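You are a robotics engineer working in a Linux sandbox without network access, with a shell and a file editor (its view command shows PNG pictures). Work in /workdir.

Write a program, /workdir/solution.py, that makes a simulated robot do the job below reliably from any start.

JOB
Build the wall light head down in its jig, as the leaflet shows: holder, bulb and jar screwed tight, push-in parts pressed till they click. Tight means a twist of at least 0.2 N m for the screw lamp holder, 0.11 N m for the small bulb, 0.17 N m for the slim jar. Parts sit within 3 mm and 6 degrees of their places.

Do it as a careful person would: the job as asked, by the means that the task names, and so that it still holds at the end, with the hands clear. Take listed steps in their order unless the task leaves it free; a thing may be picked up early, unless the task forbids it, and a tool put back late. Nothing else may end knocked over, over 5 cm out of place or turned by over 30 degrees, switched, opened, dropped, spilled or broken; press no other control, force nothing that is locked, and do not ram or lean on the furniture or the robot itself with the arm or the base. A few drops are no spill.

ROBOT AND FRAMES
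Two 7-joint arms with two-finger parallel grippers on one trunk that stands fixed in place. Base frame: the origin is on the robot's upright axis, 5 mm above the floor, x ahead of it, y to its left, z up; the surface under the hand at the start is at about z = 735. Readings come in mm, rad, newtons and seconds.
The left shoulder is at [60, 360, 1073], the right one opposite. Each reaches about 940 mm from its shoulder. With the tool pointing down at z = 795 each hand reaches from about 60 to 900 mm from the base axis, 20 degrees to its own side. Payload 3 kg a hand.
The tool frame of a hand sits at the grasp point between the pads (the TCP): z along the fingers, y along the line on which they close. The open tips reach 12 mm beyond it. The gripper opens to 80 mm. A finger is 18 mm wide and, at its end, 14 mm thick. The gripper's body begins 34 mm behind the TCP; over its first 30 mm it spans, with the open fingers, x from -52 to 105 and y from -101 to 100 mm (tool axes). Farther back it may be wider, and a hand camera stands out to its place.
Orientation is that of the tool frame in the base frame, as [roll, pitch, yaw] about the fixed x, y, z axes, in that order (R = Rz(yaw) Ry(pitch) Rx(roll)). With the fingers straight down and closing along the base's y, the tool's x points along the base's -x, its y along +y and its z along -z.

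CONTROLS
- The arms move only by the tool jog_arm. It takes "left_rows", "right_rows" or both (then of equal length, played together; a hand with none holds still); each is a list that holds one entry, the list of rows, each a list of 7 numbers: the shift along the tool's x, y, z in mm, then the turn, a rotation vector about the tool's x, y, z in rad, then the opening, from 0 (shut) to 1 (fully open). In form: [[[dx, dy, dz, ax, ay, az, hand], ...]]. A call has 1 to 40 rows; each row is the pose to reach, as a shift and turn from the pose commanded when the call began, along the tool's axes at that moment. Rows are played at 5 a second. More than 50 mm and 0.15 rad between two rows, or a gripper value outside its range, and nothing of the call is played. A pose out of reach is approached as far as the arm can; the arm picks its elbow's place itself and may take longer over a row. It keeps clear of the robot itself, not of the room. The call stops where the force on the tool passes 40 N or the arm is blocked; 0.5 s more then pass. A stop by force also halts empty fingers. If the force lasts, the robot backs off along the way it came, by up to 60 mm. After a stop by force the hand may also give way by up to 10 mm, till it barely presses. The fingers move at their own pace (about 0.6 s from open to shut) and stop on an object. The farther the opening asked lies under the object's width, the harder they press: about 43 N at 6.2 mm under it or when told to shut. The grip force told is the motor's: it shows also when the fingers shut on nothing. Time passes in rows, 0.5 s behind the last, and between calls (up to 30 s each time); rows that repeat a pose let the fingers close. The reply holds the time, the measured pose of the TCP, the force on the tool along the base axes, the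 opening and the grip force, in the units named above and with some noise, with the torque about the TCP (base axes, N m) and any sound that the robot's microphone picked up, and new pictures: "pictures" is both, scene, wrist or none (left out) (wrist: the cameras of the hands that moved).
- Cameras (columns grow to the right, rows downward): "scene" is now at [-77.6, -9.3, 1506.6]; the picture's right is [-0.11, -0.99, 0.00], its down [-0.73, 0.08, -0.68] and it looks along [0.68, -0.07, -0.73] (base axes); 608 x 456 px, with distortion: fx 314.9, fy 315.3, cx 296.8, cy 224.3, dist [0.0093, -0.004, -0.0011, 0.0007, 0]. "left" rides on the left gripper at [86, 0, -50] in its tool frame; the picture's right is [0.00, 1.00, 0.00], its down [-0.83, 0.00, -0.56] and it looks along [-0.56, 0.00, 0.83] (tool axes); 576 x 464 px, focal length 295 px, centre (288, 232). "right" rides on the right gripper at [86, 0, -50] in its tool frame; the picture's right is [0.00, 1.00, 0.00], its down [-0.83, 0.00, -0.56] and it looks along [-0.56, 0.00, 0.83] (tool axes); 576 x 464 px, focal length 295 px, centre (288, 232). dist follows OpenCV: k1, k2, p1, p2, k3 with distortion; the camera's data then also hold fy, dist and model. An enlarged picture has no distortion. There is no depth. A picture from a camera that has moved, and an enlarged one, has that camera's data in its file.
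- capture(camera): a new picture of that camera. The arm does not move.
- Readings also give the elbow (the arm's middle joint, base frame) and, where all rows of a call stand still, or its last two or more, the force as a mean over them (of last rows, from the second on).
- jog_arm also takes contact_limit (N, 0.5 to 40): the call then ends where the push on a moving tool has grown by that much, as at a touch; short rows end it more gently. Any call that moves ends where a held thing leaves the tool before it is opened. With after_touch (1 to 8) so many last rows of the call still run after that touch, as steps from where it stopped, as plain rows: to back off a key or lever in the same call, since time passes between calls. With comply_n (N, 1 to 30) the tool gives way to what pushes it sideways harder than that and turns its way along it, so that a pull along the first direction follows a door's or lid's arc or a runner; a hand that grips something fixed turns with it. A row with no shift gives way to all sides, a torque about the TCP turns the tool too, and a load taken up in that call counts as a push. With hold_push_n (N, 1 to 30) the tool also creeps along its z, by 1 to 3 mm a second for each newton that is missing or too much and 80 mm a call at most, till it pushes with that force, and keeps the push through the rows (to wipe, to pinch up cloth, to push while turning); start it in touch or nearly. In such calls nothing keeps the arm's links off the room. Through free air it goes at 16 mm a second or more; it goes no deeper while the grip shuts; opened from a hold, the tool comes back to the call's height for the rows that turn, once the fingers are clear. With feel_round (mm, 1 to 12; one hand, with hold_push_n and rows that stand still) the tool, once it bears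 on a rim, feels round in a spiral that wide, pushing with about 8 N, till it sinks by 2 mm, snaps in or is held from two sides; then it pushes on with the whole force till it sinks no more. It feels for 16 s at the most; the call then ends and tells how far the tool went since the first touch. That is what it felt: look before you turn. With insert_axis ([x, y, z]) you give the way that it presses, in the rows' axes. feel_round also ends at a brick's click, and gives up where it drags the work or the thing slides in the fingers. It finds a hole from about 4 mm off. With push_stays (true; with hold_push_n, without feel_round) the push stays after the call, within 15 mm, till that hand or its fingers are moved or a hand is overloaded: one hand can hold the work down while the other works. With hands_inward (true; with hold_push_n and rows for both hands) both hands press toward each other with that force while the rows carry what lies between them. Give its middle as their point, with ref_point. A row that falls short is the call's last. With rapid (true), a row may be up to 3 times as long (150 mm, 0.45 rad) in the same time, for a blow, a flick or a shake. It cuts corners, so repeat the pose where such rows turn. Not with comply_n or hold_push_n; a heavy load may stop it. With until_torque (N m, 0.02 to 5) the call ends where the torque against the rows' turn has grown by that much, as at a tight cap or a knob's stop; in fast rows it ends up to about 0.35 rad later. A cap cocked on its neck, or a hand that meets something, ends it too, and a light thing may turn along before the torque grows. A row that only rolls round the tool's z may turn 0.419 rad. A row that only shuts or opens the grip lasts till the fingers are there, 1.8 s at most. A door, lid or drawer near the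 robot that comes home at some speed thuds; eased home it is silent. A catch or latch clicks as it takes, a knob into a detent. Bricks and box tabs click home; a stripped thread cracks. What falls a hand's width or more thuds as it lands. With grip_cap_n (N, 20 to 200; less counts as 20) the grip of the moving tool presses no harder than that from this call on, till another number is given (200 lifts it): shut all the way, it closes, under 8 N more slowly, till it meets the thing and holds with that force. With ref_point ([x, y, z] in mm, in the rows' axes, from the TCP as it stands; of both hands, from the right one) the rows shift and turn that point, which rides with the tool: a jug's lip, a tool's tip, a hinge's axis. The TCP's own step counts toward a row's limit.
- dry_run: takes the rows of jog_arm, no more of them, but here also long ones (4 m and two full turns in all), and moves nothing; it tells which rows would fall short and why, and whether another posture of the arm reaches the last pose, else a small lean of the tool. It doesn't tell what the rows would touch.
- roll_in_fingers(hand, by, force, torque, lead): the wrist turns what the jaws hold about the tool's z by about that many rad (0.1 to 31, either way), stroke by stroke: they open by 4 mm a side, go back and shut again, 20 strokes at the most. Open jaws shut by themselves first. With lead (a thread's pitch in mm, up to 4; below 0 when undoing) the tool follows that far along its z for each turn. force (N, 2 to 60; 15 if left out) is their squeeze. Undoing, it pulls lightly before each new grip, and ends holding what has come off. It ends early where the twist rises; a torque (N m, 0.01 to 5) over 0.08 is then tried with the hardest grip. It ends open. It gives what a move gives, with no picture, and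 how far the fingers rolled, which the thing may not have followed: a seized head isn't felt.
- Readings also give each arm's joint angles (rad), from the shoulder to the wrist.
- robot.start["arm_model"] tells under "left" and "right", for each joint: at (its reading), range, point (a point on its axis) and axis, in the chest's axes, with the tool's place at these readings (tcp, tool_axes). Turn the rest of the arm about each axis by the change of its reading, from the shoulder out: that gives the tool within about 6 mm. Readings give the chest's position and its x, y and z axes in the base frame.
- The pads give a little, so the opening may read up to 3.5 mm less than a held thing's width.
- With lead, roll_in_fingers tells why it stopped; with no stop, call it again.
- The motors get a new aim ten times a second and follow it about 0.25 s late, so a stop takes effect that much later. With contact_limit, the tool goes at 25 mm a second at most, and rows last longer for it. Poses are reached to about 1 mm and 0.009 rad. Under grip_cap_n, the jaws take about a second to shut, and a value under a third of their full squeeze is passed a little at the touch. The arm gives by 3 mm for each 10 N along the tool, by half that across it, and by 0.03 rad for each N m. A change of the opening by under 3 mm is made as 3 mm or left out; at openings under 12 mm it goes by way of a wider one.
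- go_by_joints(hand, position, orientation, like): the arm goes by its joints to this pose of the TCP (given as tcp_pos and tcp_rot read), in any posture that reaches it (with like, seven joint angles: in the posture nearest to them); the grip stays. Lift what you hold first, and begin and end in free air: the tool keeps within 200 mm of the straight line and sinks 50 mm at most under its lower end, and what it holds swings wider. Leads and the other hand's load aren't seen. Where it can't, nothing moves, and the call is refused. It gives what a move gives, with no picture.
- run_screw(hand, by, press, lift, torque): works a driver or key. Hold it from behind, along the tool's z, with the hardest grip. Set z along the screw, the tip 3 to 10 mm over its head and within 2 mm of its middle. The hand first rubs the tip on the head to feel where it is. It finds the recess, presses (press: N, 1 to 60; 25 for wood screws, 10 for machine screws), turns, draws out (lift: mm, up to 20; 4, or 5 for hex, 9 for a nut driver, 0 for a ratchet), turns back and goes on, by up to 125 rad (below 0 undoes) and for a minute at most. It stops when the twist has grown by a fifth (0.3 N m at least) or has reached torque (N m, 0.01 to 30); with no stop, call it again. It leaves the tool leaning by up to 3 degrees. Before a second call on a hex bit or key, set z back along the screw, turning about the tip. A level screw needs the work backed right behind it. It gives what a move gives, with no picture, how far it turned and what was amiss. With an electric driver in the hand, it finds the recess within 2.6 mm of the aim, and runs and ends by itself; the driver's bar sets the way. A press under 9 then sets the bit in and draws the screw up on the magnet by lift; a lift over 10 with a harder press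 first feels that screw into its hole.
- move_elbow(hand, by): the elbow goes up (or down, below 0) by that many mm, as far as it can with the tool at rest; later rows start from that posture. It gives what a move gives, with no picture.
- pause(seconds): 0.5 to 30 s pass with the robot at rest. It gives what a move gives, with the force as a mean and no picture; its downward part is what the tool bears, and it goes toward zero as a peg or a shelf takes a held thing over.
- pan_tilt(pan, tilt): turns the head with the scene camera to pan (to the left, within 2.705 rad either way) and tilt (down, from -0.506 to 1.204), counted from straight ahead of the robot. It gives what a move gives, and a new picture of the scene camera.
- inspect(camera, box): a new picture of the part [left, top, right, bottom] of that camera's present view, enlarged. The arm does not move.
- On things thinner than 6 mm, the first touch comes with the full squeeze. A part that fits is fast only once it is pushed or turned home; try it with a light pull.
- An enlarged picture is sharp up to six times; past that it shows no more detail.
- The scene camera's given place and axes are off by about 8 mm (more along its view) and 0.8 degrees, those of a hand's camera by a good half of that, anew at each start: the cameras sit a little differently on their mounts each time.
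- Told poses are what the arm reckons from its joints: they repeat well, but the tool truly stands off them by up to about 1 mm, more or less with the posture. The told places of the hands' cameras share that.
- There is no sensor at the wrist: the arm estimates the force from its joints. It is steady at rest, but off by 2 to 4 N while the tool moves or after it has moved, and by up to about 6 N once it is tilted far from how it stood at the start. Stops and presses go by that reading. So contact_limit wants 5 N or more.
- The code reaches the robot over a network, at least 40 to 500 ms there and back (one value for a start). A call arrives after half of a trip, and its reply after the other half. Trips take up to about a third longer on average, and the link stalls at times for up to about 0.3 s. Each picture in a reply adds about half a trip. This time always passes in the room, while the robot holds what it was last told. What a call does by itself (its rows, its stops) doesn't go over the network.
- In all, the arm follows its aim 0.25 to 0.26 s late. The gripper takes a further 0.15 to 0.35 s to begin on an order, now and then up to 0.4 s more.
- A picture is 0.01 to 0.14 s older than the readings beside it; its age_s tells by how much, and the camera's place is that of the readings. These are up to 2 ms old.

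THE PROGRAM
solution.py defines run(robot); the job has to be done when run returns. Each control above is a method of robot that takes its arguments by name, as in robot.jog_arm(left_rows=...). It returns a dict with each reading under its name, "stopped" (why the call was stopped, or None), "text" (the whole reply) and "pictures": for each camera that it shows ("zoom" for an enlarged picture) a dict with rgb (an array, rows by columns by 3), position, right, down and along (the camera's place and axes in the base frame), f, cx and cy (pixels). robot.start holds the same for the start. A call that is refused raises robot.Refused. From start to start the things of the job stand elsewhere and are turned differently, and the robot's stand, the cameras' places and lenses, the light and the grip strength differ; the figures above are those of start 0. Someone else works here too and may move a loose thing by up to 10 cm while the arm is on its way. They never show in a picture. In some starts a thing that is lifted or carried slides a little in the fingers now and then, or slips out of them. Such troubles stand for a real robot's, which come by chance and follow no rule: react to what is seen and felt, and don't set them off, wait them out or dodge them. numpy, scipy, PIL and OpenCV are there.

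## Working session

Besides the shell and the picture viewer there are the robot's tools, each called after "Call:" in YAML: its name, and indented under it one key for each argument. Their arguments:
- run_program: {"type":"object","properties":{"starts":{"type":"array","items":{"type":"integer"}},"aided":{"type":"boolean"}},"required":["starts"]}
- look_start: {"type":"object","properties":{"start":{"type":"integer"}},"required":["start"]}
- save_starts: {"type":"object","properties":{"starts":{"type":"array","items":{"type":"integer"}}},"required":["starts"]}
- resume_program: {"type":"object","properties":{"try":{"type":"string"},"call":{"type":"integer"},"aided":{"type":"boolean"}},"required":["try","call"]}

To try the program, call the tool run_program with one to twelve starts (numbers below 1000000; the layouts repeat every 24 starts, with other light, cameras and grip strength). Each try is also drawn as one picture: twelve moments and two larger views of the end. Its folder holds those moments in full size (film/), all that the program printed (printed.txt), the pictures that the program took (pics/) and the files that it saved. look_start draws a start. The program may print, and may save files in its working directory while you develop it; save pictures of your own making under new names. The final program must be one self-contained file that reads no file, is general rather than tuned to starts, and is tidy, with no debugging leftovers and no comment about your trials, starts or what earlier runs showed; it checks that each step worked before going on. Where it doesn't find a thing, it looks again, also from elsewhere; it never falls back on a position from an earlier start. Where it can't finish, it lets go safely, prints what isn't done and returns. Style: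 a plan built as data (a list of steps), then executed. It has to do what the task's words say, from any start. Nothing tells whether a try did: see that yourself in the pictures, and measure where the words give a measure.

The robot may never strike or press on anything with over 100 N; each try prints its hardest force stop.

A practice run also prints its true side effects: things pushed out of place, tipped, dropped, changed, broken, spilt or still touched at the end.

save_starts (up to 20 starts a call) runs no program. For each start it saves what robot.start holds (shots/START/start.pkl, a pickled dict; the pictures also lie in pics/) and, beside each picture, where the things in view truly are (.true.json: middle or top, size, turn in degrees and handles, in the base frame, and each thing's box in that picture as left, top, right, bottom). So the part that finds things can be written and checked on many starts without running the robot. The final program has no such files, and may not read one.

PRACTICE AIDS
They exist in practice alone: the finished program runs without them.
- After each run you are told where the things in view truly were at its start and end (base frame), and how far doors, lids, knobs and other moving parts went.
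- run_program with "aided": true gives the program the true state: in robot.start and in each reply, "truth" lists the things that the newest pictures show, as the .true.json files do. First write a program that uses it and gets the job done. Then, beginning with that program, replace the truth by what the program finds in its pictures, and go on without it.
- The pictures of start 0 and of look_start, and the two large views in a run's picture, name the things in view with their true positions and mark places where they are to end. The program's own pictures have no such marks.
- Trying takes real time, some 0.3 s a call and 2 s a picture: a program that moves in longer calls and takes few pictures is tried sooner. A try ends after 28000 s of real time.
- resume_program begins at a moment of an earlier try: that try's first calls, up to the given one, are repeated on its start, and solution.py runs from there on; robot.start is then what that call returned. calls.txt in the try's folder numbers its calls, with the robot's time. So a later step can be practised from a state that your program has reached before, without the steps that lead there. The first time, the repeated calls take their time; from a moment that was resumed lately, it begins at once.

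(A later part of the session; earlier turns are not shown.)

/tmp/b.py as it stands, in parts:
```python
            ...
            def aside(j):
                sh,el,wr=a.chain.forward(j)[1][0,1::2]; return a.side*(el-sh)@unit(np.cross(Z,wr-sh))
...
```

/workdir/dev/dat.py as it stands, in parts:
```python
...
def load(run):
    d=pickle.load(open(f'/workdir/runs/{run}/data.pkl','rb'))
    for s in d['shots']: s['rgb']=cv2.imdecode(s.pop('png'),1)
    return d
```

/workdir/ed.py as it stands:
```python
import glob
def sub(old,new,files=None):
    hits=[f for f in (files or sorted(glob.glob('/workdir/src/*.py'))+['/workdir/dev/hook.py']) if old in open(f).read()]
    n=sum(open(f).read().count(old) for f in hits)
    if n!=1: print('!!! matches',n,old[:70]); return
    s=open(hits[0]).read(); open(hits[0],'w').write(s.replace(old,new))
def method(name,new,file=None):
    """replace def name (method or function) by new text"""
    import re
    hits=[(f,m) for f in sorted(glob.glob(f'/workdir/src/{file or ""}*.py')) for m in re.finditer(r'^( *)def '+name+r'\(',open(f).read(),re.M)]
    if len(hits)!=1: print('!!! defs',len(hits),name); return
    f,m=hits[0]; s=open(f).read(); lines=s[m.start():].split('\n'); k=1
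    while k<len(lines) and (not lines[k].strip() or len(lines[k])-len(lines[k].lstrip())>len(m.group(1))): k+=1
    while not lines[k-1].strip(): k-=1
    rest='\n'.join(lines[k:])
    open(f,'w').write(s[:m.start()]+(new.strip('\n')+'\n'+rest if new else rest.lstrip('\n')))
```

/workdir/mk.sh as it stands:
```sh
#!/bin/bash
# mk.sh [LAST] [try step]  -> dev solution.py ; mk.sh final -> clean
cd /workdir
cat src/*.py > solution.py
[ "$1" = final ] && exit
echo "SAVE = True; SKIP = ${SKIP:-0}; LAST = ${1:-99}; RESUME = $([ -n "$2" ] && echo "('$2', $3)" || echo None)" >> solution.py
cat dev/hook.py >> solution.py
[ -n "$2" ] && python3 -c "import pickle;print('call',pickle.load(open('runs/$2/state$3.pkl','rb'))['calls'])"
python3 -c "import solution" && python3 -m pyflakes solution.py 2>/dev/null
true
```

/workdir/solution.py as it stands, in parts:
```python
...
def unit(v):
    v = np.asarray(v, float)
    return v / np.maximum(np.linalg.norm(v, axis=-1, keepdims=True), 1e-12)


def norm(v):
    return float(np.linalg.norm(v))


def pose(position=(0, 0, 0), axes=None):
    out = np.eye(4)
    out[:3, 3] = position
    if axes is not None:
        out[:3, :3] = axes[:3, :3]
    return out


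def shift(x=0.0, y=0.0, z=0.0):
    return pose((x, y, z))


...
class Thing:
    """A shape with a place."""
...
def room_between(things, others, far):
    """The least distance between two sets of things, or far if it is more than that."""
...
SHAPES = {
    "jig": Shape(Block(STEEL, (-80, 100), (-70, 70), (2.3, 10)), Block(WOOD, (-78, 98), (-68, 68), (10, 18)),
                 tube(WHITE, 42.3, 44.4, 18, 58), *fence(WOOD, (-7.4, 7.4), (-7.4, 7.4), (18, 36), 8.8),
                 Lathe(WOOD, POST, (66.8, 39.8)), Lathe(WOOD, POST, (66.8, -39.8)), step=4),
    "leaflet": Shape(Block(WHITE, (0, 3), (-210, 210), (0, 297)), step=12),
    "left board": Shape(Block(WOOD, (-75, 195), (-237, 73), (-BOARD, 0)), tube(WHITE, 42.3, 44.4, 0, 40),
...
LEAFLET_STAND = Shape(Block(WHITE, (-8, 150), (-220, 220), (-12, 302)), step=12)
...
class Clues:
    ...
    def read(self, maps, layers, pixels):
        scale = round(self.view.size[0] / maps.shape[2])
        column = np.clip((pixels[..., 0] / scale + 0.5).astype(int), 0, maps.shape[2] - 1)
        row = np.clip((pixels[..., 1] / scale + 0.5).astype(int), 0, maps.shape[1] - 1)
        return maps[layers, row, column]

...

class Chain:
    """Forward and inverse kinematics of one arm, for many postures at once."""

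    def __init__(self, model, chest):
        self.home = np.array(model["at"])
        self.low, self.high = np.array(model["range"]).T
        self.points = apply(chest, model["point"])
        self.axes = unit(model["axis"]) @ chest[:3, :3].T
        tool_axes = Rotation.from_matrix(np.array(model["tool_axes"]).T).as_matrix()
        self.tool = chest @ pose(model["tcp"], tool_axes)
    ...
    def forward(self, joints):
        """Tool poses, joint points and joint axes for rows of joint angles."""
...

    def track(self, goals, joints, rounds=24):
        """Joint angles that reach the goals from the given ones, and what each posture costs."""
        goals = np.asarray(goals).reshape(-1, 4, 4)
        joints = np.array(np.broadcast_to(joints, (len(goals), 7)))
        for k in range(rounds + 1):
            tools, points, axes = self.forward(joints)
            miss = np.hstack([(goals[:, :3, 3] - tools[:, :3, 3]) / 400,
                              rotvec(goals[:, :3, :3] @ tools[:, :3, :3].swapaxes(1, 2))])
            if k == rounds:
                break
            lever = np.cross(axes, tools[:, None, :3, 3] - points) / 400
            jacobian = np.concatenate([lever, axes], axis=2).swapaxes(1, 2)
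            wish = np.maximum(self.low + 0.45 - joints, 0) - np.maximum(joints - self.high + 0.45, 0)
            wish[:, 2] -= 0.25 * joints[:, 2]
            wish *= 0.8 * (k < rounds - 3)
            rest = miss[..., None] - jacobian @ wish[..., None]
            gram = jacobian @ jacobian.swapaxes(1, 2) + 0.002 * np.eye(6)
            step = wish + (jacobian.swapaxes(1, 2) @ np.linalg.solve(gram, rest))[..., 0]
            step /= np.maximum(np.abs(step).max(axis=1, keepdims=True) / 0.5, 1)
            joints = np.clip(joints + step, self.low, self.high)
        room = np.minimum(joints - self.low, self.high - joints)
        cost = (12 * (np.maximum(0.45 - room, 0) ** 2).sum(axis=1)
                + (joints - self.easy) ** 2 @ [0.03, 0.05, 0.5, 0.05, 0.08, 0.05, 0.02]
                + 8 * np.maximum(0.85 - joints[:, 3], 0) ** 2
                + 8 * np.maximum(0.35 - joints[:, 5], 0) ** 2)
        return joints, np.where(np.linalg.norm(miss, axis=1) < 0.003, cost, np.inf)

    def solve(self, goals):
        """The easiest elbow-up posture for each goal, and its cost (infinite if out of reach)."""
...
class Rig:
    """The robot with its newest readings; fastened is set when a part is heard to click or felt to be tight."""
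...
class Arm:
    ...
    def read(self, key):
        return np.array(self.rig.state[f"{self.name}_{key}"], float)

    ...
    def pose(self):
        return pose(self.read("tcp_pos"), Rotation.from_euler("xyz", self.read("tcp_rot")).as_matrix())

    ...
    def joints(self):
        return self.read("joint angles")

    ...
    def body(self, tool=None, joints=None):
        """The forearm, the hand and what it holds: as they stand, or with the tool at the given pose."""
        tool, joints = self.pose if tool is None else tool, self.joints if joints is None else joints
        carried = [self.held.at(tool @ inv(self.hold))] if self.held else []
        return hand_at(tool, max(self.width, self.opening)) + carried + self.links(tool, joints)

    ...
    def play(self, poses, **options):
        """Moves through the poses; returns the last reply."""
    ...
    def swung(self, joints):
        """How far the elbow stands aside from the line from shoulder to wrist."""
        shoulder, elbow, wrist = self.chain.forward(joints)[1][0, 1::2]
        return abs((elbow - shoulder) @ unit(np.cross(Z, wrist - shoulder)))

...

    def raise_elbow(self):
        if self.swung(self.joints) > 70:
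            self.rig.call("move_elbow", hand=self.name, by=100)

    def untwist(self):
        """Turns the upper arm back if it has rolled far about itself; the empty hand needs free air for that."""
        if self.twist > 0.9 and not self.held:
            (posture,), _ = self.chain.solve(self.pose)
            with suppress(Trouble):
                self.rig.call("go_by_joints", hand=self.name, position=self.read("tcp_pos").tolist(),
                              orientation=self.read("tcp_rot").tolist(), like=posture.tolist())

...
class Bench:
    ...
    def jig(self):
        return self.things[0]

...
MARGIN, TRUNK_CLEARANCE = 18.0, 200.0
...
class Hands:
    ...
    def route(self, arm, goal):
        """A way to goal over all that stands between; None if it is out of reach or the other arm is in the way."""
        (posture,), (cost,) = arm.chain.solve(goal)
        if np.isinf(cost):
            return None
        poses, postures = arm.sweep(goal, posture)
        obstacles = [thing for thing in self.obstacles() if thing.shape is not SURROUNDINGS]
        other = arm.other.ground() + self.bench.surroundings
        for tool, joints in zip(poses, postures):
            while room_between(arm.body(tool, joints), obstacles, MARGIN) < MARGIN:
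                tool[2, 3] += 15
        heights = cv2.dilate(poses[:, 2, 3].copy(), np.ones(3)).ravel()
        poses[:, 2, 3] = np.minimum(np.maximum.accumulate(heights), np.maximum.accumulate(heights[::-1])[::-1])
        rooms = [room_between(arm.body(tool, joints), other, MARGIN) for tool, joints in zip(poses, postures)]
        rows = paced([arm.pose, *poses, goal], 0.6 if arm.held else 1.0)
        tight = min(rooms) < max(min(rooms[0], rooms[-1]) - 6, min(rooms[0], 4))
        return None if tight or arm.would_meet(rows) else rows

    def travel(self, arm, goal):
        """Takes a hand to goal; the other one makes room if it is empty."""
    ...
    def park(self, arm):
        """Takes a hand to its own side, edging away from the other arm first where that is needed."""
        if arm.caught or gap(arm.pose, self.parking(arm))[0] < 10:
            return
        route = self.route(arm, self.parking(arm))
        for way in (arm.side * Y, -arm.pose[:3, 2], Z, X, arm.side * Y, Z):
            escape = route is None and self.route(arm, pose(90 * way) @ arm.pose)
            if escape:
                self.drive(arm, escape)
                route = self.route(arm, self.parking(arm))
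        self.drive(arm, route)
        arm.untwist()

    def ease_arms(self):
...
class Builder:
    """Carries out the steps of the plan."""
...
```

```bash
cd /workdir && cat > /tmp/e2.py <<'EOF'
exec(open('ed.py').read())
sub('''class Chain:
''','''SPANS = 240.0, 715.0  # from shoulder to wrist, with the arm nearly folded and nearly stretched
STRAIGHT = 0.55  # an elbow that is bent by less than this may give the wrong way


class Chain:
''')
sub('''                + 8 * np.maximum(0.85 - joints[:, 3], 0) ** 2''','''                + 20 * np.maximum(0.85 - joints[:, 3], 0) ** 2''')
sub('''    def track(self, goals, joints, rounds=24):''','''    def within_reach(self, tool, joints):
        """The tool pose, shifted as far as the elbow needs it in a posture like the given one."""
        (own,), (points,), _ = self.forward(joints)
        span = points[5] + (tool - own)[:3, 3] - points[1]
        return pose(np.clip(norm(span), *SPANS) * unit(span) - span) @ tool

    def track(self, goals, joints, rounds=24):''')
method('raise_elbow','''
    def raise_elbow(self):
        """Brings the elbow up again if it has gone straight or swung aside."""
        if self.joints[3] < STRAIGHT:
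            self.change_posture()
        if self.swung(self.joints) > 70:
            self.rig.call("move_elbow", hand=self.name, by=100)
''')
method('untwist','''
    def change_posture(self):
        """Takes up the easiest posture for about the present pose, which has to be in free air."""
        goal = self.chain.within_reach(self.pose, self.joints)
        (posture,), _ = self.chain.solve(goal)
        with suppress(Trouble):
            self.rig.call("go_by_joints", hand=self.name, position=goal[:3, 3].tolist(),
                          orientation=self.read("tcp_rot").tolist(), like=posture.tolist())
''')
sub('''        arm.untwist()
''','''        if arm.twist > 0.9 and not arm.held:
            arm.change_posture()
''')
sub('''        for tool, joints in zip(poses, postures):
            while room_between(arm.body(tool, joints), obstacles, MARGIN) < MARGIN:
                tool[2, 3] += 15
''','''        for tool, joints in zip(poses, postures):
            while room_between(arm.body(tool, joints), obstacles, MARGIN) < MARGIN:
                tool[2, 3] += 15
                tool[:2, 3] = arm.chain.within_reach(tool, joints)[:2, 3]
''')
sub('''        rooms = [room_between(arm.body(tool, joints), other, MARGIN) for tool, joints in zip(poses, postures)]
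''','''        poses = [arm.chain.within_reach(tool, joints) for tool, joints in zip(poses, postures)]
        rooms = [room_between(arm.body(tool, joints), other, MARGIN) for tool, joints in zip(poses, postures)]
''')
EOF
python3 /tmp/e2.py; grep -n "untwist" src/*.py dev/hook.py; cat src/*.py > solution.py; cat >> solution.py <<'EOF'


def run(robot):
    import pickle
    np.set_printoptions(precision=2, suppress=True, linewidth=200)
    B = Builder(robot); b = B.bench; H = B.hands; a = B.rig.left
    d = pickle.load(open('/workdir/runs/047_start146/state9.pkl', 'rb'))
    b.things = [Thing(n, LEAFLET_STAND if n == 'leaflet' else SHAPES[n], p) for n, p in d['things']]
    b.stack = [b.things[k] for k in d['stack']]; b.height = d['height']; b.middle = b.jig.place[:3, 3]
    d0 = pickle.load(open('/workdir/runs/047_start146/found.pkl', 'rb'))
    b.things += [Thing(n, SHAPES[n], p) for n, p in d0 if n in ('hood', 'pipe')]
    call = Rig.call
    def logged(self, control, **k):
        r = call(self, control, **k)
        if 'right_rows' not in k: print(' ', control, r['t'], a.pose[:3, 3], a.joints, r['stopped'], [v for x, v in r.items() if 'reach' in x])
        return r
    H.park(B.rig.right); H.park(a)
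    Rig.call = logged
    for pos, rot, like in (([681.7, -134.3, 914.9], [-3.14, 0.021, 0.222], [0.724, 1.426, -0.604, 0.164, 0.613, 1.595, -2.288]),
                           ([595.3, -167.1, 923.5], [3.14, 0.267, -1.21], [0.794, 1.223, 0.051, 0.40, -0.148, 1.712, -3.538])):
        goal = pose(pos, Rotation.from_euler('xyz', rot).as_matrix())
        try:
            print('there'); H.travel(a, shift(-4, 3, 0) @ goal)
            print('lock'); B.rig.call('go_by_joints', hand='left', position=pos, orientation=rot, like=like)
            a.play([shift(4, -3, 0) @ a.pose] * 3)
            print('back'); H.park(a)
        except Trouble as t: print('TROUBLE', t)
EOF
```

```text
(no output)
```

Call:
run_program:
  starts: [146]
  aided: true

```text
start 146: the program ran to its end; ended at 52 s after 31 calls; force stops 0; side effects: none; picture: runs/048_start146/film.png
truly, at the start (base frame, mm): lamp jig middle [557.0, -106.0, 795.0], turned -70.0 degrees; cone hood middle [671.0, 263.0, 830.0], turned -89.0 degrees; centring disc middle [739.0, 95.0, 765.0], turned 52.0 degrees; centring disc middle [580.0, 116.0, 765.0], turned -89.0 degrees; spacer tube middle [556.0, 188.0, 777.0], turned 76.0 degrees; drilled lid middle [483.0, 293.0, 763.0], turned -119.0 degrees; sealing sleeve middle [488.0, 200.0, 766.0], turned -22.0 degrees; bracket pipe middle [663.0, -326.0, 810.0], turned -121.0 degrees; wall plate middle [516.0, -485.0, 805.0], turned -93.0 degrees; screw lamp holder middle [439.0, 129.0, 768.0], turned 26.0 degrees; small bulb middle [507.0, -3.0, 762.0], turned 111.0 degrees; slim jar middle [681.0, -482.0, 781.0], turned -63.0 degrees; trim collar middle [520.0, -309.0, 768.0], turned -93.0 degrees; lever connector middle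 [431.0, -494.0, 762.0], turned -7.0 degrees; lever connector middle [438.0, -424.0, 762.0], turned -24.0 degrees; bracket cover middle [530.0, -405.0, 775.0], turned 96.0 degrees
truly, at the end (base frame, mm): lamp jig middle [557.0, -106.0, 795.0], turned -70.0 degrees; cone hood middle [671.0, 263.0, 830.0], turned -89.0 degrees; centring disc middle [739.0, 95.0, 765.0], turned 52.0 degrees; centring disc middle [580.0, 116.0, 765.0], turned -89.0 degrees; spacer tube middle [556.0, 188.0, 777.0], turned 76.0 degrees; drilled lid middle [483.0, 293.0, 763.0], turned -119.0 degrees; sealing sleeve middle [488.0, 200.0, 766.0], turned -22.0 degrees; bracket pipe middle [663.0, -326.0, 810.0], turned -121.0 degrees; wall plate middle [516.0, -485.0, 805.0], turned -93.0 degrees; screw lamp holder middle [439.0, 129.0, 768.0], turned 26.0 degrees; small bulb middle [507.0, -3.0, 762.0], turned 111.0 degrees; slim jar middle [681.0, -482.0, 781.0], turned -63.0 degrees; trim collar middle [520.0, -309.0, 768.0], turned -93.0 degrees; lever connector middle [431.0, -494.0, 762.0], turned -7.0 degrees; lever connector middle [438.0, -424.0, 762.0], turned -24.0 degrees; bracket cover middle [530.0, -405.0, 775.0], turned 96.0 degrees
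there
  jog_arm 8.1 [ 545.8  291.2 1030. ] [ 0.35 -0.04 -0.19  2.2  -0.09  1.14 -0.48] None []
  jog_arm 10.2 [595.7 129.5 988.9] [ 0.45  0.24 -0.02  1.95 -0.09  1.05 -1.08] None []
  jog_arm 12.9 [ 673.4 -118.3  924.4] [ 0.55  0.96  0.21  0.97 -0.17  1.24 -2.13] None []
  jog_arm 14.0 [ 677.3 -130.5  914.6] [ 0.56  1.03  0.22  0.87 -0.18  1.27 -2.19] None []
lock
  go_by_joints 16.8 [ 681.8 -134.3  914.6] [ 0.72  1.42 -0.55  0.16  0.56  1.59 -2.29] None []
  jog_arm 18.9 [ 686.1 -137.8  915.1] [ 0.76  1.36 -0.55  0.29  0.55  1.54 -2.31] None []
back
  go_by_joints 21.1 [ 684.2 -137.   915.4] [ 0.67  1.11 -0.01  0.71  0.02  1.33 -2.25] None []
  jog_arm 25.0 [ 567.4  231.4 1014.6] [ 0.55  0.06 -0.35  2.13  0.17  1.08 -0.7 ] None []
  jog_arm 27.1 [ 504.8  424.  1058.2] [ 0.39 -0.19 -0.5   2.25 -0.12  1.25 -0.05] None []
  jog_arm 28.0 [ 504.4  422.9 1058.1] [ 0.39 -0.19 -0.5   2.26 -0.12  1.25 -0.05] None []
there
  jog_arm 30.1 [ 518.8  331.6 1042.3] [ 0.52 -0.12 -0.4   2.25 -0.19  1.22 -0.47] None []
  jog_arm 32.0 [ 534.5  221.6 1017.8] [ 0.64  0.03 -0.28  2.15 -0.23  1.2  -1.07] None []
  jog_arm 34.3 [556.4  75.7 995.6] [ 0.74  0.29 -0.16  1.86 -0.21  1.25 -1.98] None []
  jog_arm 37.2 [ 585.8 -125.1  977.8] [ 0.7   0.83  0.15  1.03 -0.24  1.54 -3.25] None []
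  jog_arm 38.9 [ 592.6 -163.9  923.1] [ 0.74  1.12  0.18  0.64 -0.26  1.64 -3.49] None []
lock
  go_by_joints 40.1 [ 595.1 -167.1  923.5] [ 0.76  1.22  0.17  0.47 -0.25  1.71 -3.52] None []
  jog_arm 41.2 [ 595.  -167.1  923.4] [ 0.76  1.22  0.17  0.47 -0.25  1.71 -3.52] None ['row 1 (row 1: the arm is stretched; short by 5.0 mm and 0.0 rad)']
back
  go_by_joints 42.8 [ 592.6 -163.8  922.8] [ 0.72  1.12  0.23  0.66 -0.3   1.63 -3.48] None []
  jog_arm 46.9 [ 546.6  144.7 1000.1] [ 0.49  0.16 -0.05  2.02 -0.07  1.19 -1.64] None []
  jog_arm 49.4 [ 521.4  309.9 1036.3] [ 0.33 -0.09 -0.19  2.23 -0.08  1.22 -0.69] None []
  jog_arm 51.3 [ 505.   416.5 1057.9] [ 0.17 -0.17 -0.27  2.26 -0.07  1.25 -0.12] None []
  jog_arm 52.4 [ 503.5  423.5 1058. ] [ 0.16 -0.17 -0.28  2.26 -0.07  1.25 -0.09] None []
```

```bash
cd /workdir && ./mk.sh final && cp solution.py final_b.py; awk '$1>=850 && $1<=926' runs/047_start148/log.txt | grep -v -E " res |move_elbow|ELBOW|watch|advance|locate|study" | cut -c1-175
```

```text
 892     find grommet 0.70 <356.0 -389.3 757.0|-13.9 88.7 -81.1>
 901     m127 grommet 3 share 0.84 moved [ 0.2 -0.   1. ] 0.4deg
 901   pick -> (13.70 right <355.1 -389.5 763.1|4.9 -31.0 9.1> (G(w11 t-58 z1) 25.00 <0.0 0.0 0.0|0.0 0.0 0.0>))
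 901   pick -> (9.08 right <356.0 -389.3 766.7|2.2 -14.0 -3.9> (G(w11 t-76 z0) 29.30 <0.0 0.0 0.0|0.0 0.0 12.6>))
 901   pick_up (9.08 right <356.0 -389.3 766.7|2.2 -14.0 -3.9> (G(w11 t-76 z0) 29.30 <0.0 0.0 0.0|0.0 0.0 12.6>)) grommet
 901    take right grommet G(w11 t-76 z0) 29.30 <0.0 0.0 0.0|0.0 0.0 12.6>
 903     # jog_arm right {}  {'right hand out of reach, approached as far as the arm can': 'row 13 (row 13: joint 4 at its end (1 is at the shoulder); short by 12.0 mm and 0.1
 903     TROUBLE take the right hand fell short: None
 913     m128 grommet 3 share 0.83 moved [-0.3 -0.2 -0.5] 0.3deg
 913   pick -> (15.57 left <354.8 -389.7 762.6|4.9 -31.2 8.9> (G(w11 t-58 z1) 25.00 <0.0 0.0 0.0|0.0 0.0 0.0>))
 913   pick -> (9.97 right <357.5 -386.9 766.2|-14.8 -2.4 176.7> (G(w11 t90 z-2) 20.30 <0.0 0.0 0.0|0.0 0.0 12.6>))
 913   pick_up (9.97 right <357.5 -386.9 766.2|-14.8 -2.4 176.7> (G(w11 t90 z-2) 20.30 <0.0 0.0 0.0|0.0 0.0 12.6>)) grommet
 913    take right grommet G(w11 t90 z-2) 20.30 <0.0 0.0 0.0|0.0 0.0 12.6>
 916     m129 grommet 1 share 0.88 moved [-0.2  0.4  0.4] 0.5deg
 918     probe -> 0.63
 919     grip right 0 -> 9.00 40.00
 920   hand_over -> (2.28 right <522.4 240.0 848.9|55.0 19.6 57.4> G(w18 t-16 z26))
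 920   pass_on (2.28 right <522.4 240.0 848.9|55.0 19.6 57.4> G(w18 t-16 z26))
```

```bash
cd /workdir && awk '/step 11 /,/step 12 /' runs/047_start148/log.txt | awk '$1<893' | grep -v -E " res |move_elbow|ELBOW|watch|advance|locate|study|pick ->" | cut -c1-175
```

```text
 791 ===== step 11 grommet t=1160 cpu=317
 791 carry_out grommet
 795      WOULD MEET right <350.3 -482.7 842.5|41.7 10.8 -156.6>
 796      WOULD MEET right <284.8 -550.2 869.6|28.7 32.3 -141.1>
 807     m122 grommet 3 share 0.77 moved [0.9 0.6 0.3] 1.2deg
 807   pick_up (11.45 right <373.1 -380.9 766.3|-14.7 -3.1 36.2> (G(w11 t-90 z-2) 25.91 <0.0 0.0 0.0|0.0 0.0 -25.8>)) grommet
 807    take right grommet G(w11 t-90 z-2) 25.91 <0.0 0.0 0.0|0.0 0.0 -25.8>
 810     m123 grommet 1 share 0.76 moved [0.1 0.8 0.2] 0.2deg
 813      # jog_arm right {'contact_limit': 7} touch  F [-0.8 -2.3 -0.5] w 25.60
 813     probe -> 1.05
 815     grip right 0 -> 0.00 31.30
 816     grip right 25.91 -> 25.90 0.20
 817     TROUBLE take the fingers did not close on the grommet as they should
 829     m124 grommet 3 share 0.84 moved [-6.9 -8.   0.1] 0.7deg
 829   pick_up (9.53 right <364.7 -390.6 766.6|3.0 -14.0 -14.5> (G(w11 t-76 z0) 34.91 <0.0 0.0 0.0|0.0 0.0 25.8>)) grommet
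 829    take right grommet G(w11 t-76 z0) 34.91 <0.0 0.0 0.0|0.0 0.0 25.8>
 832     m125 grommet 1 share 0.86 moved [0.8 0.4 0.2] 0.1deg
 835     probe -> 0.24
 836     grip right 0 -> 0.00 31.10
 837     grip right 34.91 -> 35.00 0.00
 838     TROUBLE take the fingers did not close on the grommet as they should
 849     m126 grommet 3 share 0.22 moved [-1.1 -1.6 -1.9] 3.9deg
 849    look_for grommet grommet
 892     find grommet 0.70 <356.0 -389.3 757.0|-13.9 88.7 -81.1>
```

```bash
cd /workdir && python3 -c "
import cv2,numpy as np
R=lambda k:cv2.imread(f'runs/047_start148/m/{k}.jpg')
cv2.imwrite('v/a.png',cv2.resize(np.vstack([np.hstack([R(122),R(123)]),np.hstack([R(124),R(125)])]),None,fx=.55,fy=.55,interpolation=cv2.INTER_AREA))"; grep -h -A3 -E "take (left|right) .*\|0.0 0.0 -?(12.6|25.8)>|take (left|right) .*\|-?12.6" runs/0[234]*/log.txt >/dev/null; python3 - <<'EOF'
import glob,re,collections
c=collections.Counter()
for f in sorted(glob.glob('/workdir/runs/0[234]*/log.txt')):
    if int(f.split('/')[-2][:3])<26: continue
    L=open(f).read().split('\n')
    for i,l in enumerate(L):
        m=re.search(r' take (left|right) (\w+) (G\(w[\d.]+) t(-?\d+).*<0.0 -?[\d.]+ -?[\d.]+\|(.*)>',l)
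        if m:
            sk=max(abs(float(x)) for x in m[5].split())
            res='ok'
            for l2 in L[i+1:i+40]:
                if 'TROUBLE take the fingers' in l2: res='miss'; break
                if 'TROUBLE' in l2: res='other'; break
                if 'advance' in l2 or 'make_safe' in l2: break
            if res!='other' and (sk or res=='miss'): c[(m[2],m[3],sk,res)]+=1
for k,v in sorted(c.items()): print(k,v)
EOF
```

```text
('connector', 'G(w14', 12.6, 'ok') 4
('connector', 'G(w20', 0.0, 'miss') 10
('connector', 'G(w20', 12.6, 'miss') 4
('connector', 'G(w20', 12.6, 'ok') 21
('connector', 'G(w20', 25.8, 'ok') 6
('cover', 'G(w18.8', 12.6, 'ok') 2
('cover', 'G(w70', 0.0, 'miss') 1
('grommet', 'G(w11', 12.6, 'ok') 5
('grommet', 'G(w11', 25.8, 'miss') 2
('grommet', 'G(w11', 25.8, 'ok') 1
('grommet', 'G(w26', 12.6, 'ok') 2
('holder', 'G(w27', 25.8, 'miss') 1
('holder', 'G(w27', 25.8, 'ok') 1
('pin', 'G(w14', 12.6, 'ok') 1
('pin', 'G(w6', 12.6, 'ok') 1
('pin', 'G(w6', 25.8, 'miss') 1
('pin', 'G(w6', 25.8, 'ok') 3
('pipe', 'G(w3', 12.6, 'ok') 4
```

View /workdir/v/a.png

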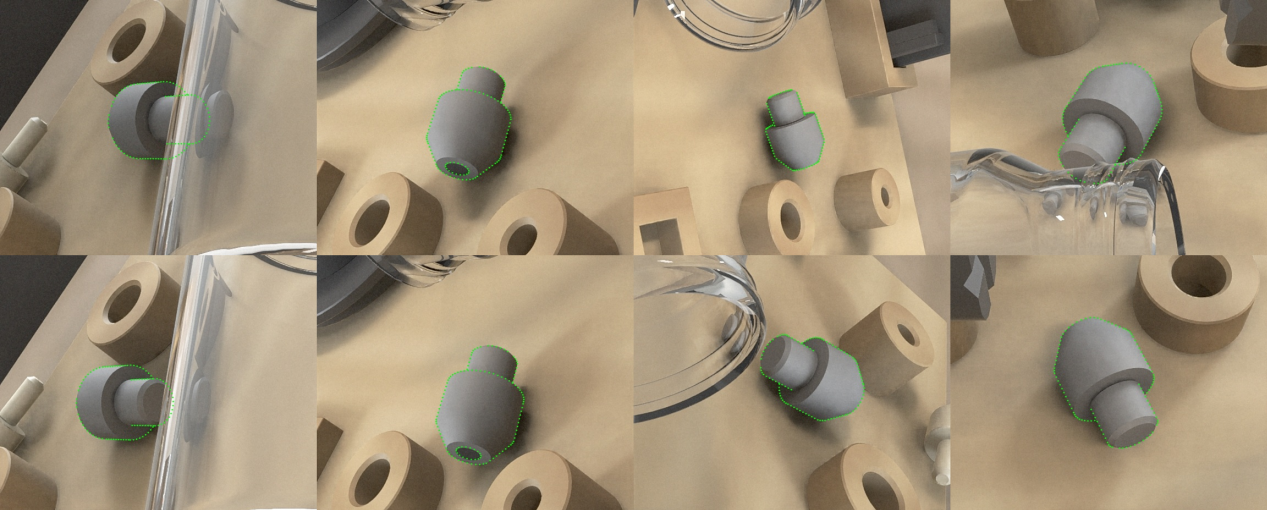

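```bash
cd /workdir && ./mk.sh
```

```text
(no output)
```

Call:
run_program:
  starts: [154,155,156,157,159,160,161,170]

```text
start 154: the program ran to its end; ended at 2561 s after 1461 calls; force stops 1, the hardest at 40 N; side effects: none; picture: runs/049_start154/film.png
truly, at the start (base frame, mm): lamp jig middle [541.0, 83.0, 787.0], turned 86.0 degrees; cone hood middle [600.0, 431.0, 822.0], turned -83.0 degrees; centring disc middle [659.0, 279.0, 757.0], turned -47.0 degrees; centring disc middle [516.0, 254.0, 757.0], turned 3.0 degrees; spacer tube middle [519.0, 338.0, 769.0], turned 162.0 degrees; drilled lid middle [464.0, 482.0, 755.0], turned 67.0 degrees; sealing sleeve middle [436.0, 398.0, 758.0], turned -145.0 degrees; bracket pipe middle [730.0, -210.0, 802.0], turned 37.0 degrees; wall plate middle [576.0, -317.0, 797.0], turned -87.0 degrees; screw lamp holder middle [353.0, 418.0, 758.0], turned -175.0 degrees; small bulb middle [372.0, 313.0, 763.0], turned -133.0 degrees; slim jar middle [715.0, -349.0, 772.0], turned -19.0 degrees; trim collar middle [562.0, -132.0, 760.0], turned -3.0 degrees; lever connector middle [429.0, -275.0, 745.0], turned 96.0 degrees; lever connector middle [415.0, -124.0, 748.0], turned -168.0 degrees; bracket cover middle [558.0, -243.0, 767.0], turned 164.0 degrees
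truly, at the end (base frame, mm): lamp jig middle [541.0, 83.0, 787.0], turned 86.0 degrees; cone hood middle [540.0, 73.0, 831.0], turned -94.0 degrees; centring disc middle [540.0, 73.0, 818.0], turned -77.0 degrees; centring disc middle [541.0, 73.0, 882.0], turned -21.0 degrees; spacer tube middle [541.0, 73.0, 850.0], turned 120.0 degrees; bracket pipe middle [542.0, 97.0, 863.0], turned 87.0 degrees; wall plate middle [545.0, 157.0, 857.0], turned 88.0 degrees; slim jar middle [540.0, 73.0, 943.0], turned 20.0 degrees; trim collar middle [541.0, 74.0, 924.0], turned 7.0 degrees; bracket cover middle [544.0, 143.0, 862.0], turned 87.0 degrees; cable bush middle [558.0, 142.0, 885.0], turned 22.0 degrees; lamp stack board middle [526.0, 359.0, 763.0], turned -83.0 degrees; lamp body board middle [593.0, -215.0, 753.0], turned -88.0 degrees
Trying the pin again: the fingers did not close on the pin as they should.
Trying the pin again: the fingers did not close on the pin as they should.
Trying the pin again: the fingers did not close on the pin as they should.
Trying the pin again: the pin slipped out of the right hand.
The wall light is built.
step 16 t 2561 cpu 552 MB 416

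start 155: the program ran to its end; ended at 1009 s after 826 calls; force stops 0; side effects: wl holder on the floor; picture: runs/049_start155/film.png
truly, at the start (base frame, mm): lamp jig middle [717.0, -158.0, 786.0], turned -47.0 degrees; cone hood middle [756.0, 216.0, 821.0], turned -95.0 degrees; centring disc middle [752.0, 32.0, 756.0], turned 87.0 degrees; centring disc middle [624.0, 25.0, 756.0], turned -17.0 degrees; spacer tube middle [555.0, 219.0, 768.0], turned 62.0 degrees; drilled lid middle [631.0, 254.0, 754.0], turned -95.0 degrees; sealing sleeve middle [586.0, 139.0, 757.0], turned -105.0 degrees; bracket pipe middle [742.0, -379.0, 801.0], turned 17.0 degrees; wall plate middle [599.0, -525.0, 796.0], turned -93.0 degrees; screw lamp holder middle [552.0, 267.0, 760.0], turned -60.0 degrees; small bulb middle [513.0, 102.0, 762.0], turned -90.0 degrees; slim jar middle [712.0, -518.0, 772.0], turned 52.0 degrees; trim collar middle [603.0, -349.0, 759.0], turned -93.0 degrees; lever connector middle [445.0, -464.0, 747.0], turned 168.0 degrees; lever connector middle [502.0, -349.0, 763.0], turned 8.0 degrees; bracket cover middle [577.0, -462.0, 766.0], turned 103.0 degrees
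truly, at the end (base frame, mm): lamp jig middle [717.0, -158.0, 786.0], turned -47.0 degrees; cone hood middle [710.0, -151.0, 830.0], turned -46.0 degrees; centring disc middle [710.0, -151.0, 881.0], turned 84.0 degrees; centring disc middle [710.0, -151.0, 817.0], turned -89.0 degrees; spacer tube middle [709.0, -151.0, 849.0], turned -79.0 degrees; drilled lid middle [710.0, -151.0, 899.0], turned -41.0 degrees; sealing sleeve middle [586.0, 139.0, 757.0], turned -105.0 degrees; bracket pipe middle [742.0, -379.0, 801.0], turned 17.0 degrees; wall plate middle [599.0, -525.0, 796.0], turned -93.0 degrees; screw lamp holder middle [457.0, -166.0, 11.0], turned 135.0 degrees; small bulb middle [696.0, 150.0, 760.0], turned 151.0 degrees; slim jar middle [712.0, -518.0, 772.0], turned 52.0 degrees; trim collar middle [603.0, -349.0, 759.0], turned -93.0 degrees; lever connector middle [445.0, -464.0, 747.0], turned 168.0 degrees; lever connector middle [502.0, -349.0, 763.0], turned 8.0 degrees; bracket cover middle [577.0, -462.0, 766.0], turned 103.0 degrees
Trying the hood again: the hood slipped out of the left hand.
Trying the holder again: the holder slipped out of the left hand.
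Stopped: the holder was not found. Not done: holder, sleeve, pipe, connector, connector, cover, grommet, plate, pin, bulb, jar, collar.
step 5 t 1009 cpu 578 MB 448

start 156: the program ran to its end; ended at 2041 s after 1366 calls; force stops 0; side effects: none; picture: runs/049_start156/film.png
truly, at the start (base frame, mm): lamp jig middle [706.0, -31.0, 797.0], turned 108.0 degrees; cone hood middle [711.0, 348.0, 832.0], turned -87.0 degrees; centring disc middle [739.0, 204.0, 767.0], turned -87.0 degrees; centring disc middle [627.0, 154.0, 767.0], turned -45.0 degrees; spacer tube middle [605.0, 313.0, 779.0], turned -115.0 degrees; drilled lid middle [485.0, 377.0, 765.0], turned -160.0 degrees; sealing sleeve middle [616.0, 261.0, 768.0], turned 178.0 degrees; bracket pipe middle [822.0, -274.0, 809.0], turned 92.0 degrees; wall plate middle [618.0, -407.0, 807.0], turned -89.0 degrees; screw lamp holder middle [502.0, 221.0, 771.0], turned 47.0 degrees; small bulb middle [519.0, 169.0, 773.0], turned 6.0 degrees; slim jar middle [771.0, -456.0, 780.0], turned -34.0 degrees; trim collar middle [613.0, -210.0, 770.0], turned 105.0 degrees; lever connector middle [473.0, -340.0, 760.0], turned -179.0 degrees; lever connector middle [697.0, -389.0, 764.0], turned -32.0 degrees; bracket cover middle [595.0, -332.0, 777.0], turned -78.0 degrees
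truly, at the end (base frame, mm): lamp jig middle [706.0, -31.0, 797.0], turned 108.0 degrees; cone hood middle [709.0, -41.0, 841.0], turned -164.0 degrees; centring disc middle [708.0, -41.0, 892.0], turned -101.0 degrees; centring disc middle [709.0, -41.0, 828.0], turned -58.0 degrees; spacer tube middle [708.0, -41.0, 860.0], turned -38.0 degrees; drilled lid middle [708.0, -41.0, 910.0], turned 159.0 degrees; sealing sleeve middle [709.0, -41.0, 916.0], turned 179.0 degrees; bracket pipe middle [701.0, -18.0, 873.0], turned 108.0 degrees; wall plate middle [683.0, 39.0, 868.0], turned 108.0 degrees; screw lamp holder middle [709.0, -41.0, 924.0], turned 45.0 degrees; small bulb middle [709.0, -41.0, 954.0], turned 77.0 degrees; slim jar middle [709.0, -41.0, 953.0], turned -49.0 degrees; trim collar middle [708.0, -40.0, 934.0], turned 145.0 degrees; bracket cover middle [687.0, 25.0, 872.0], turned 108.0 degrees; cable bush middle [700.0, 29.0, 895.0], turned -19.0 degrees; locking peg middle [665.0, 30.0, 886.0], turned -106.0 degrees
Trying the grommet again: there is no free way for the left hand.
Trying the grommet again: the fingers did not close on the grommet as they should.
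Trying the collar again: the collar is no longer where it was.
The wall light is built.
step 16 t 2041 cpu 410 MB 415

start 157: the program ran to its end; ended at 1894 s after 1211 calls; force stops 0; side effects: none; picture: runs/049_start157/film.png
truly, at the start (base frame, mm): lamp jig middle [508.0, 70.0, 794.0], turned 137.0 degrees; cone hood middle [604.0, 396.0, 829.0], turned -88.0 degrees; centring disc middle [692.0, 244.0, 762.0], turned -162.0 degrees; centring disc middle [515.0, 248.0, 764.0], turned -88.0 degrees; spacer tube middle [516.0, 333.0, 776.0], turned -118.0 degrees; drilled lid middle [451.0, 474.0, 759.0], turned -19.0 degrees; sealing sleeve middle [385.0, 319.0, 765.0], turned 114.0 degrees; bracket pipe middle [710.0, -209.0, 809.0], turned -147.0 degrees; wall plate middle [526.0, -357.0, 804.0], turned -88.0 degrees; screw lamp holder middle [384.0, 428.0, 768.0], turned 56.0 degrees; small bulb middle [402.0, 201.0, 769.0], turned -126.0 degrees; slim jar middle [691.0, -374.0, 780.0], turned -134.0 degrees; trim collar middle [501.0, -113.0, 765.0], turned 91.0 degrees; lever connector middle [595.0, -167.0, 761.0], turned -23.0 degrees; lever connector middle [391.0, -333.0, 761.0], turned 172.0 degrees; bracket cover middle [529.0, -287.0, 774.0], turned -88.0 degrees
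truly, at the end (base frame, mm): lamp jig middle [508.0, 70.0, 794.0], turned 137.0 degrees; cone hood middle [516.0, 63.0, 838.0], turned -134.0 degrees; centring disc middle [516.0, 63.0, 825.0], turned -178.0 degrees; centring disc middle [516.0, 64.0, 889.0], turned -107.0 degrees; spacer tube middle [516.0, 64.0, 857.0], turned -172.0 degrees; drilled lid middle [516.0, 64.0, 906.0], turned -170.0 degrees; bracket pipe middle [498.0, 79.0, 870.0], turned 138.0 degrees; wall plate middle [454.0, 120.0, 864.0], turned 138.0 degrees; slim jar middle [515.0, 63.0, 950.0], turned 26.0 degrees; trim collar middle [516.0, 63.0, 931.0], turned 138.0 degrees; bracket cover middle [465.0, 110.0, 869.0], turned 138.0 degrees; cable bush middle [474.0, 120.0, 892.0], turned -52.0 degrees; locking peg middle [444.0, 103.0, 882.0], turned -104.0 degrees; lamp body board middle [545.0, -259.0, 759.0], turned -88.0 degrees; lamp stack board middle [524.0, 331.0, 770.0], turned -88.0 degrees
The wall light is built.
step 16 t 1894 cpu 419 MB 411

start 159: the program ran to its end; ended at 2321 s after 1284 calls; force stops 0; side effects: none; picture: runs/049_start159/film.png
truly, at the start (base frame, mm): lamp jig middle [621.0, -12.0, 797.0], turned 94.0 degrees; cone hood middle [622.0, 355.0, 832.0], turned -89.0 degrees; centring disc middle [689.0, 161.0, 767.0], turned -57.0 degrees; centring disc middle [531.0, 208.0, 767.0], turned -89.0 degrees; spacer tube middle [522.0, 340.0, 779.0], turned 121.0 degrees; drilled lid middle [509.0, 412.0, 764.0], turned 156.0 degrees; sealing sleeve middle [457.0, 300.0, 768.0], turned 159.0 degrees; bracket pipe middle [680.0, -283.0, 812.0], turned 99.0 degrees; wall plate middle [548.0, -433.0, 807.0], turned -85.0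 degrees; screw lamp holder middle [419.0, 374.0, 775.0], turned -89.0 degrees; small bulb middle [366.0, 183.0, 763.0], turned -122.0 degrees; slim jar middle [676.0, -413.0, 804.0], turned -85.0 degrees; trim collar middle [494.0, -223.0, 769.0], turned 87.0 degrees; lever connector middle [372.0, -239.0, 758.0], turned 179.0 degrees; lever connector middle [477.0, -384.0, 764.0], turned -15.0 degrees; bracket cover middle [575.0, -371.0, 777.0], turned 111.0 degrees
truly, at the end (base frame, mm): lamp jig middle [621.0, -12.0, 797.0], turned 94.0 degrees; cone hood middle [621.0, -22.0, 841.0], turned -88.0 degrees; centring disc middle [621.0, -21.0, 828.0], turned -65.0 degrees; centring disc middle [621.0, -22.0, 892.0], turned -116.0 degrees; spacer tube middle [621.0, -22.0, 860.0], turned -2.0 degrees; sealing sleeve middle [621.0, -22.0, 916.0], turned 153.0 degrees; bracket pipe middle [620.0, 2.0, 873.0], turned 94.0 degrees; wall plate middle [615.0, 61.0, 867.0], turned 94.0 degrees; small bulb middle [621.0, -21.0, 954.0], turned -22.0 degrees; slim jar middle [621.0, -21.0, 952.0], turned 45.0 degrees; trim collar middle [621.0, -22.0, 933.0], turned 70.0 degrees; bracket cover middle [616.0, 47.0, 872.0], turned 94.0 degrees; cable bush middle [630.0, 48.0, 895.0], turned -142.0 degrees; locking peg middle [596.0, 57.0, 885.0], turned 80.0 degrees; lamp stack board middle [541.0, 292.0, 772.0], turned -89.0 degrees; lamp body board middle [558.0, -333.0, 762.0], turned -85.0 degrees
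Trying the sleeve again: the sleeve is no longer where it was.
The wall light is built.
step 16 t 2321 cpu 423 MB 412

start 160: the program ran to its end; ended at 1164 s after 843 calls; force stops 0; side effects: wl holder on the floor; picture: runs/049_start160/film.png
truly, at the start (base frame, mm): lamp jig middle [486.0, -99.0, 783.0], turned -126.0 degrees; cone hood middle [608.0, 213.0, 818.0], turned -97.0 degrees; centring disc middle [643.0, 74.0, 753.0], turned -15.0 degrees; centring disc middle [497.0, 81.0, 753.0], turned -97.0 degrees; spacer tube middle [515.0, 192.0, 765.0], turned 31.0 degrees; drilled lid middle [487.0, 289.0, 750.0], turned -65.0 degrees; sealing sleeve middle [437.0, 218.0, 754.0], turned -62.0 degrees; bracket pipe middle [592.0, -332.0, 798.0], turned 173.0 degrees; wall plate middle [415.0, -519.0, 793.0], turned -97.0 degrees; screw lamp holder middle [415.0, 294.0, 756.0], turned -38.0 degrees; small bulb middle [401.0, 136.0, 758.0], turned 75.0 degrees; slim jar middle [597.0, -530.0, 768.0], turned 74.0 degrees; trim collar middle [413.0, -304.0, 755.0], turned -136.0 degrees; lever connector middle [311.0, -260.0, 746.0], turned 89.0 degrees; lever connector middle [358.0, -447.0, 750.0], turned 2.0 degrees; bracket cover middle [429.0, -450.0, 763.0], turned -97.0 degrees
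truly, at the end (base frame, mm): lamp jig middle [486.0, -99.0, 783.0], turned -126.0 degrees; cone hood middle [492.0, -91.0, 827.0], turned -127.0 degrees; centring disc middle [492.0, -91.0, 814.0], turned -68.0 degrees; centring disc middle [492.0, -91.0, 878.0], turned -102.0 degrees; spacer tube middle [492.0, -91.0, 846.0], turned 8.0 degrees; drilled lid middle [492.0, -91.0, 895.0], turned -91.0 degrees; sealing sleeve middle [437.0, 218.0, 754.0], turned -62.0 degrees; bracket pipe middle [592.0, -332.0, 798.0], turned 173.0 degrees; wall plate middle [415.0, -519.0, 793.0], turned -97.0 degrees; small bulb middle [393.0, 138.0, 758.0], turned 75.0 degrees; slim jar middle [542.0, -419.0, 769.0], turned -60.0 degrees; trim collar middle [413.0, -304.0, 755.0], turned -136.0 degrees; lever connector middle [311.0, -260.0, 746.0], turned 89.0 degrees; lever connector middle [358.0, -447.0, 750.0], turned 27.0 degrees; bracket cover middle [429.0, -450.0, 763.0], turned -97.0 degrees; cable bush middle [410.0, -582.0, 743.0], turned 151.0 degrees
Trying the disc again: the disc slipped out of the left hand.
Trying the disc again: the disc slipped out of the left hand.
Trying the holder again: the holder slipped out of the left hand.
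Stopped: the holder was not found. Not done: holder, sleeve, pipe, connector, connector, cover, grommet, plate, pin, bulb, jar, collar.
step 5 t 1163 cpu 604 MB 451

start 161: the program ran to its end; ended at 1977 s after 1177 calls; force stops 0; side effects: none; picture: runs/049_start161/film.png
truly, at the start (base frame, mm): lamp jig middle [705.0, 121.0, 793.0], turned 161.0 degrees; cone hood middle [720.0, 446.0, 828.0], turned -90.0 degrees; centring disc middle [755.0, 299.0, 763.0], turned -97.0 degrees; centring disc middle [626.0, 301.0, 763.0], turned -90.0 degrees; spacer tube middle [511.0, 454.0, 775.0], turned 165.0 degrees; drilled lid middle [593.0, 474.0, 760.0], turned -90.0 degrees; sealing sleeve middle [602.0, 413.0, 764.0], turned -16.0 degrees; bracket pipe middle [815.0, -129.0, 806.0], turned -54.0 degrees; wall plate middle [619.0, -304.0, 803.0], turned -90.0 degrees; screw lamp holder middle [528.0, 515.0, 766.0], turned 40.0 degrees; small bulb middle [492.0, 323.0, 768.0], turned -129.0 degrees; slim jar middle [749.0, -296.0, 800.0], turned -90.0 degrees; trim collar middle [650.0, -96.0, 765.0], turned 143.0 degrees; lever connector middle [471.0, -130.0, 756.0], turned -180.0 degrees; lever connector middle [474.0, -216.0, 756.0], turned -180.0 degrees; bracket cover middle [624.0, -234.0, 773.0], turned -90.0 degrees
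truly, at the end (base frame, mm): lamp jig middle [705.0, 121.0, 793.0], turned 161.0 degrees; cone hood middle [714.0, 117.0, 837.0], turned -109.0 degrees; centring disc middle [714.0, 117.0, 888.0], turned -121.0 degrees; centring disc middle [715.0, 117.0, 824.0], turned -108.0 degrees; spacer tube middle [715.0, 117.0, 856.0], turned 125.0 degrees; drilled lid middle [714.0, 117.0, 905.0], turned -115.0 degrees; sealing sleeve middle [715.0, 118.0, 912.0], turned -17.0 degrees; bracket pipe middle [692.0, 125.0, 869.0], turned 161.0 degrees; wall plate middle [635.0, 144.0, 863.0], turned 162.0 degrees; small bulb middle [714.0, 117.0, 950.0], turned -56.0 degrees; slim jar middle [714.0, 117.0, 949.0], turned 24.0 degrees; trim collar middle [714.0, 117.0, 930.0], turned 161.0 degrees; bracket cover middle [649.0, 139.0, 868.0], turned 161.0 degrees; cable bush middle [653.0, 153.0, 891.0], turned 180.0 degrees; locking peg middle [632.0, 125.0, 881.0], turned -12.0 degrees; lamp body board middle [637.0, -208.0, 758.0], turned -89.0 degrees
The wall light is built.
step 16 t 1976 cpu 380 MB 407

start 170: the program ran to its end; ended at 2472 s after 1648 calls; force stops 0; side effects: none; picture: runs/049_start170/film.png
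truly, at the start (base frame, mm): lamp jig middle [557.0, -106.0, 792.0], turned -70.0 degrees; cone hood middle [671.0, 263.0, 827.0], turned -89.0 degrees; centring disc middle [739.0, 95.0, 762.0], turned 52.0 degrees; centring disc middle [580.0, 116.0, 762.0], turned -89.0 degrees; spacer tube middle [556.0, 188.0, 774.0], turned 76.0 degrees; drilled lid middle [483.0, 293.0, 759.0], turned -119.0 degrees; sealing sleeve middle [488.0, 200.0, 763.0], turned -22.0 degrees; bracket pipe middle [663.0, -326.0, 807.0], turned -121.0 degrees; wall plate middle [516.0, -485.0, 802.0], turned -93.0 degrees; screw lamp holder middle [439.0, 129.0, 765.0], turned 26.0 degrees; small bulb middle [507.0, -3.0, 758.0], turned 111.0 degrees; slim jar middle [681.0, -482.0, 778.0], turned -63.0 degrees; trim collar middle [520.0, -309.0, 764.0], turned -93.0 degrees; lever connector middle [431.0, -494.0, 759.0], turned -7.0 degrees; lever connector middle [438.0, -424.0, 759.0], turned -24.0 degrees; bracket cover middle [530.0, -405.0, 772.0], turned 96.0 degrees
truly, at the end (base frame, mm): lamp jig middle [557.0, -106.0, 792.0], turned -70.0 degrees; cone hood middle [554.0, -96.0, 836.0], turned -160.0 degrees; centring disc middle [554.0, -97.0, 887.0], turned -22.0 degrees; centring disc middle [554.0, -97.0, 823.0], turned -110.0 degrees; spacer tube middle [554.0, -97.0, 855.0], turned 21.0 degrees; drilled lid middle [553.0, -97.0, 904.0], turned -149.0 degrees; sealing sleeve middle [554.0, -96.0, 910.0], turned -24.0 degrees; bracket pipe middle [562.0, -119.0, 868.0], turned -69.0 degrees; wall plate middle [584.0, -175.0, 862.0], turned -69.0 degrees; screw lamp holder middle [554.0, -97.0, 918.0], turned 54.0 degrees; small bulb middle [554.0, -97.0, 949.0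], turned 109.0 degrees; slim jar middle [554.0, -97.0, 947.0], turned 17.0 degrees; trim collar middle [554.0, -97.0, 928.0], turned 16.0 degrees; bracket cover middle [579.0, -162.0, 867.0], turned -69.0 degrees; cable bush middle [566.0, -167.0, 890.0], turned 66.0 degrees; locking peg middle [600.0, -165.0, 879.0], turned 23.0 degrees
Trying the disc again: the disc slipped out of the left hand.
Trying the grommet again: the fingers did not close on the grommet as they should.
Trying the collar again: the collar slipped out of the right hand.
The wall light is built.
step 16 t 2472 cpu 565 MB 413
```

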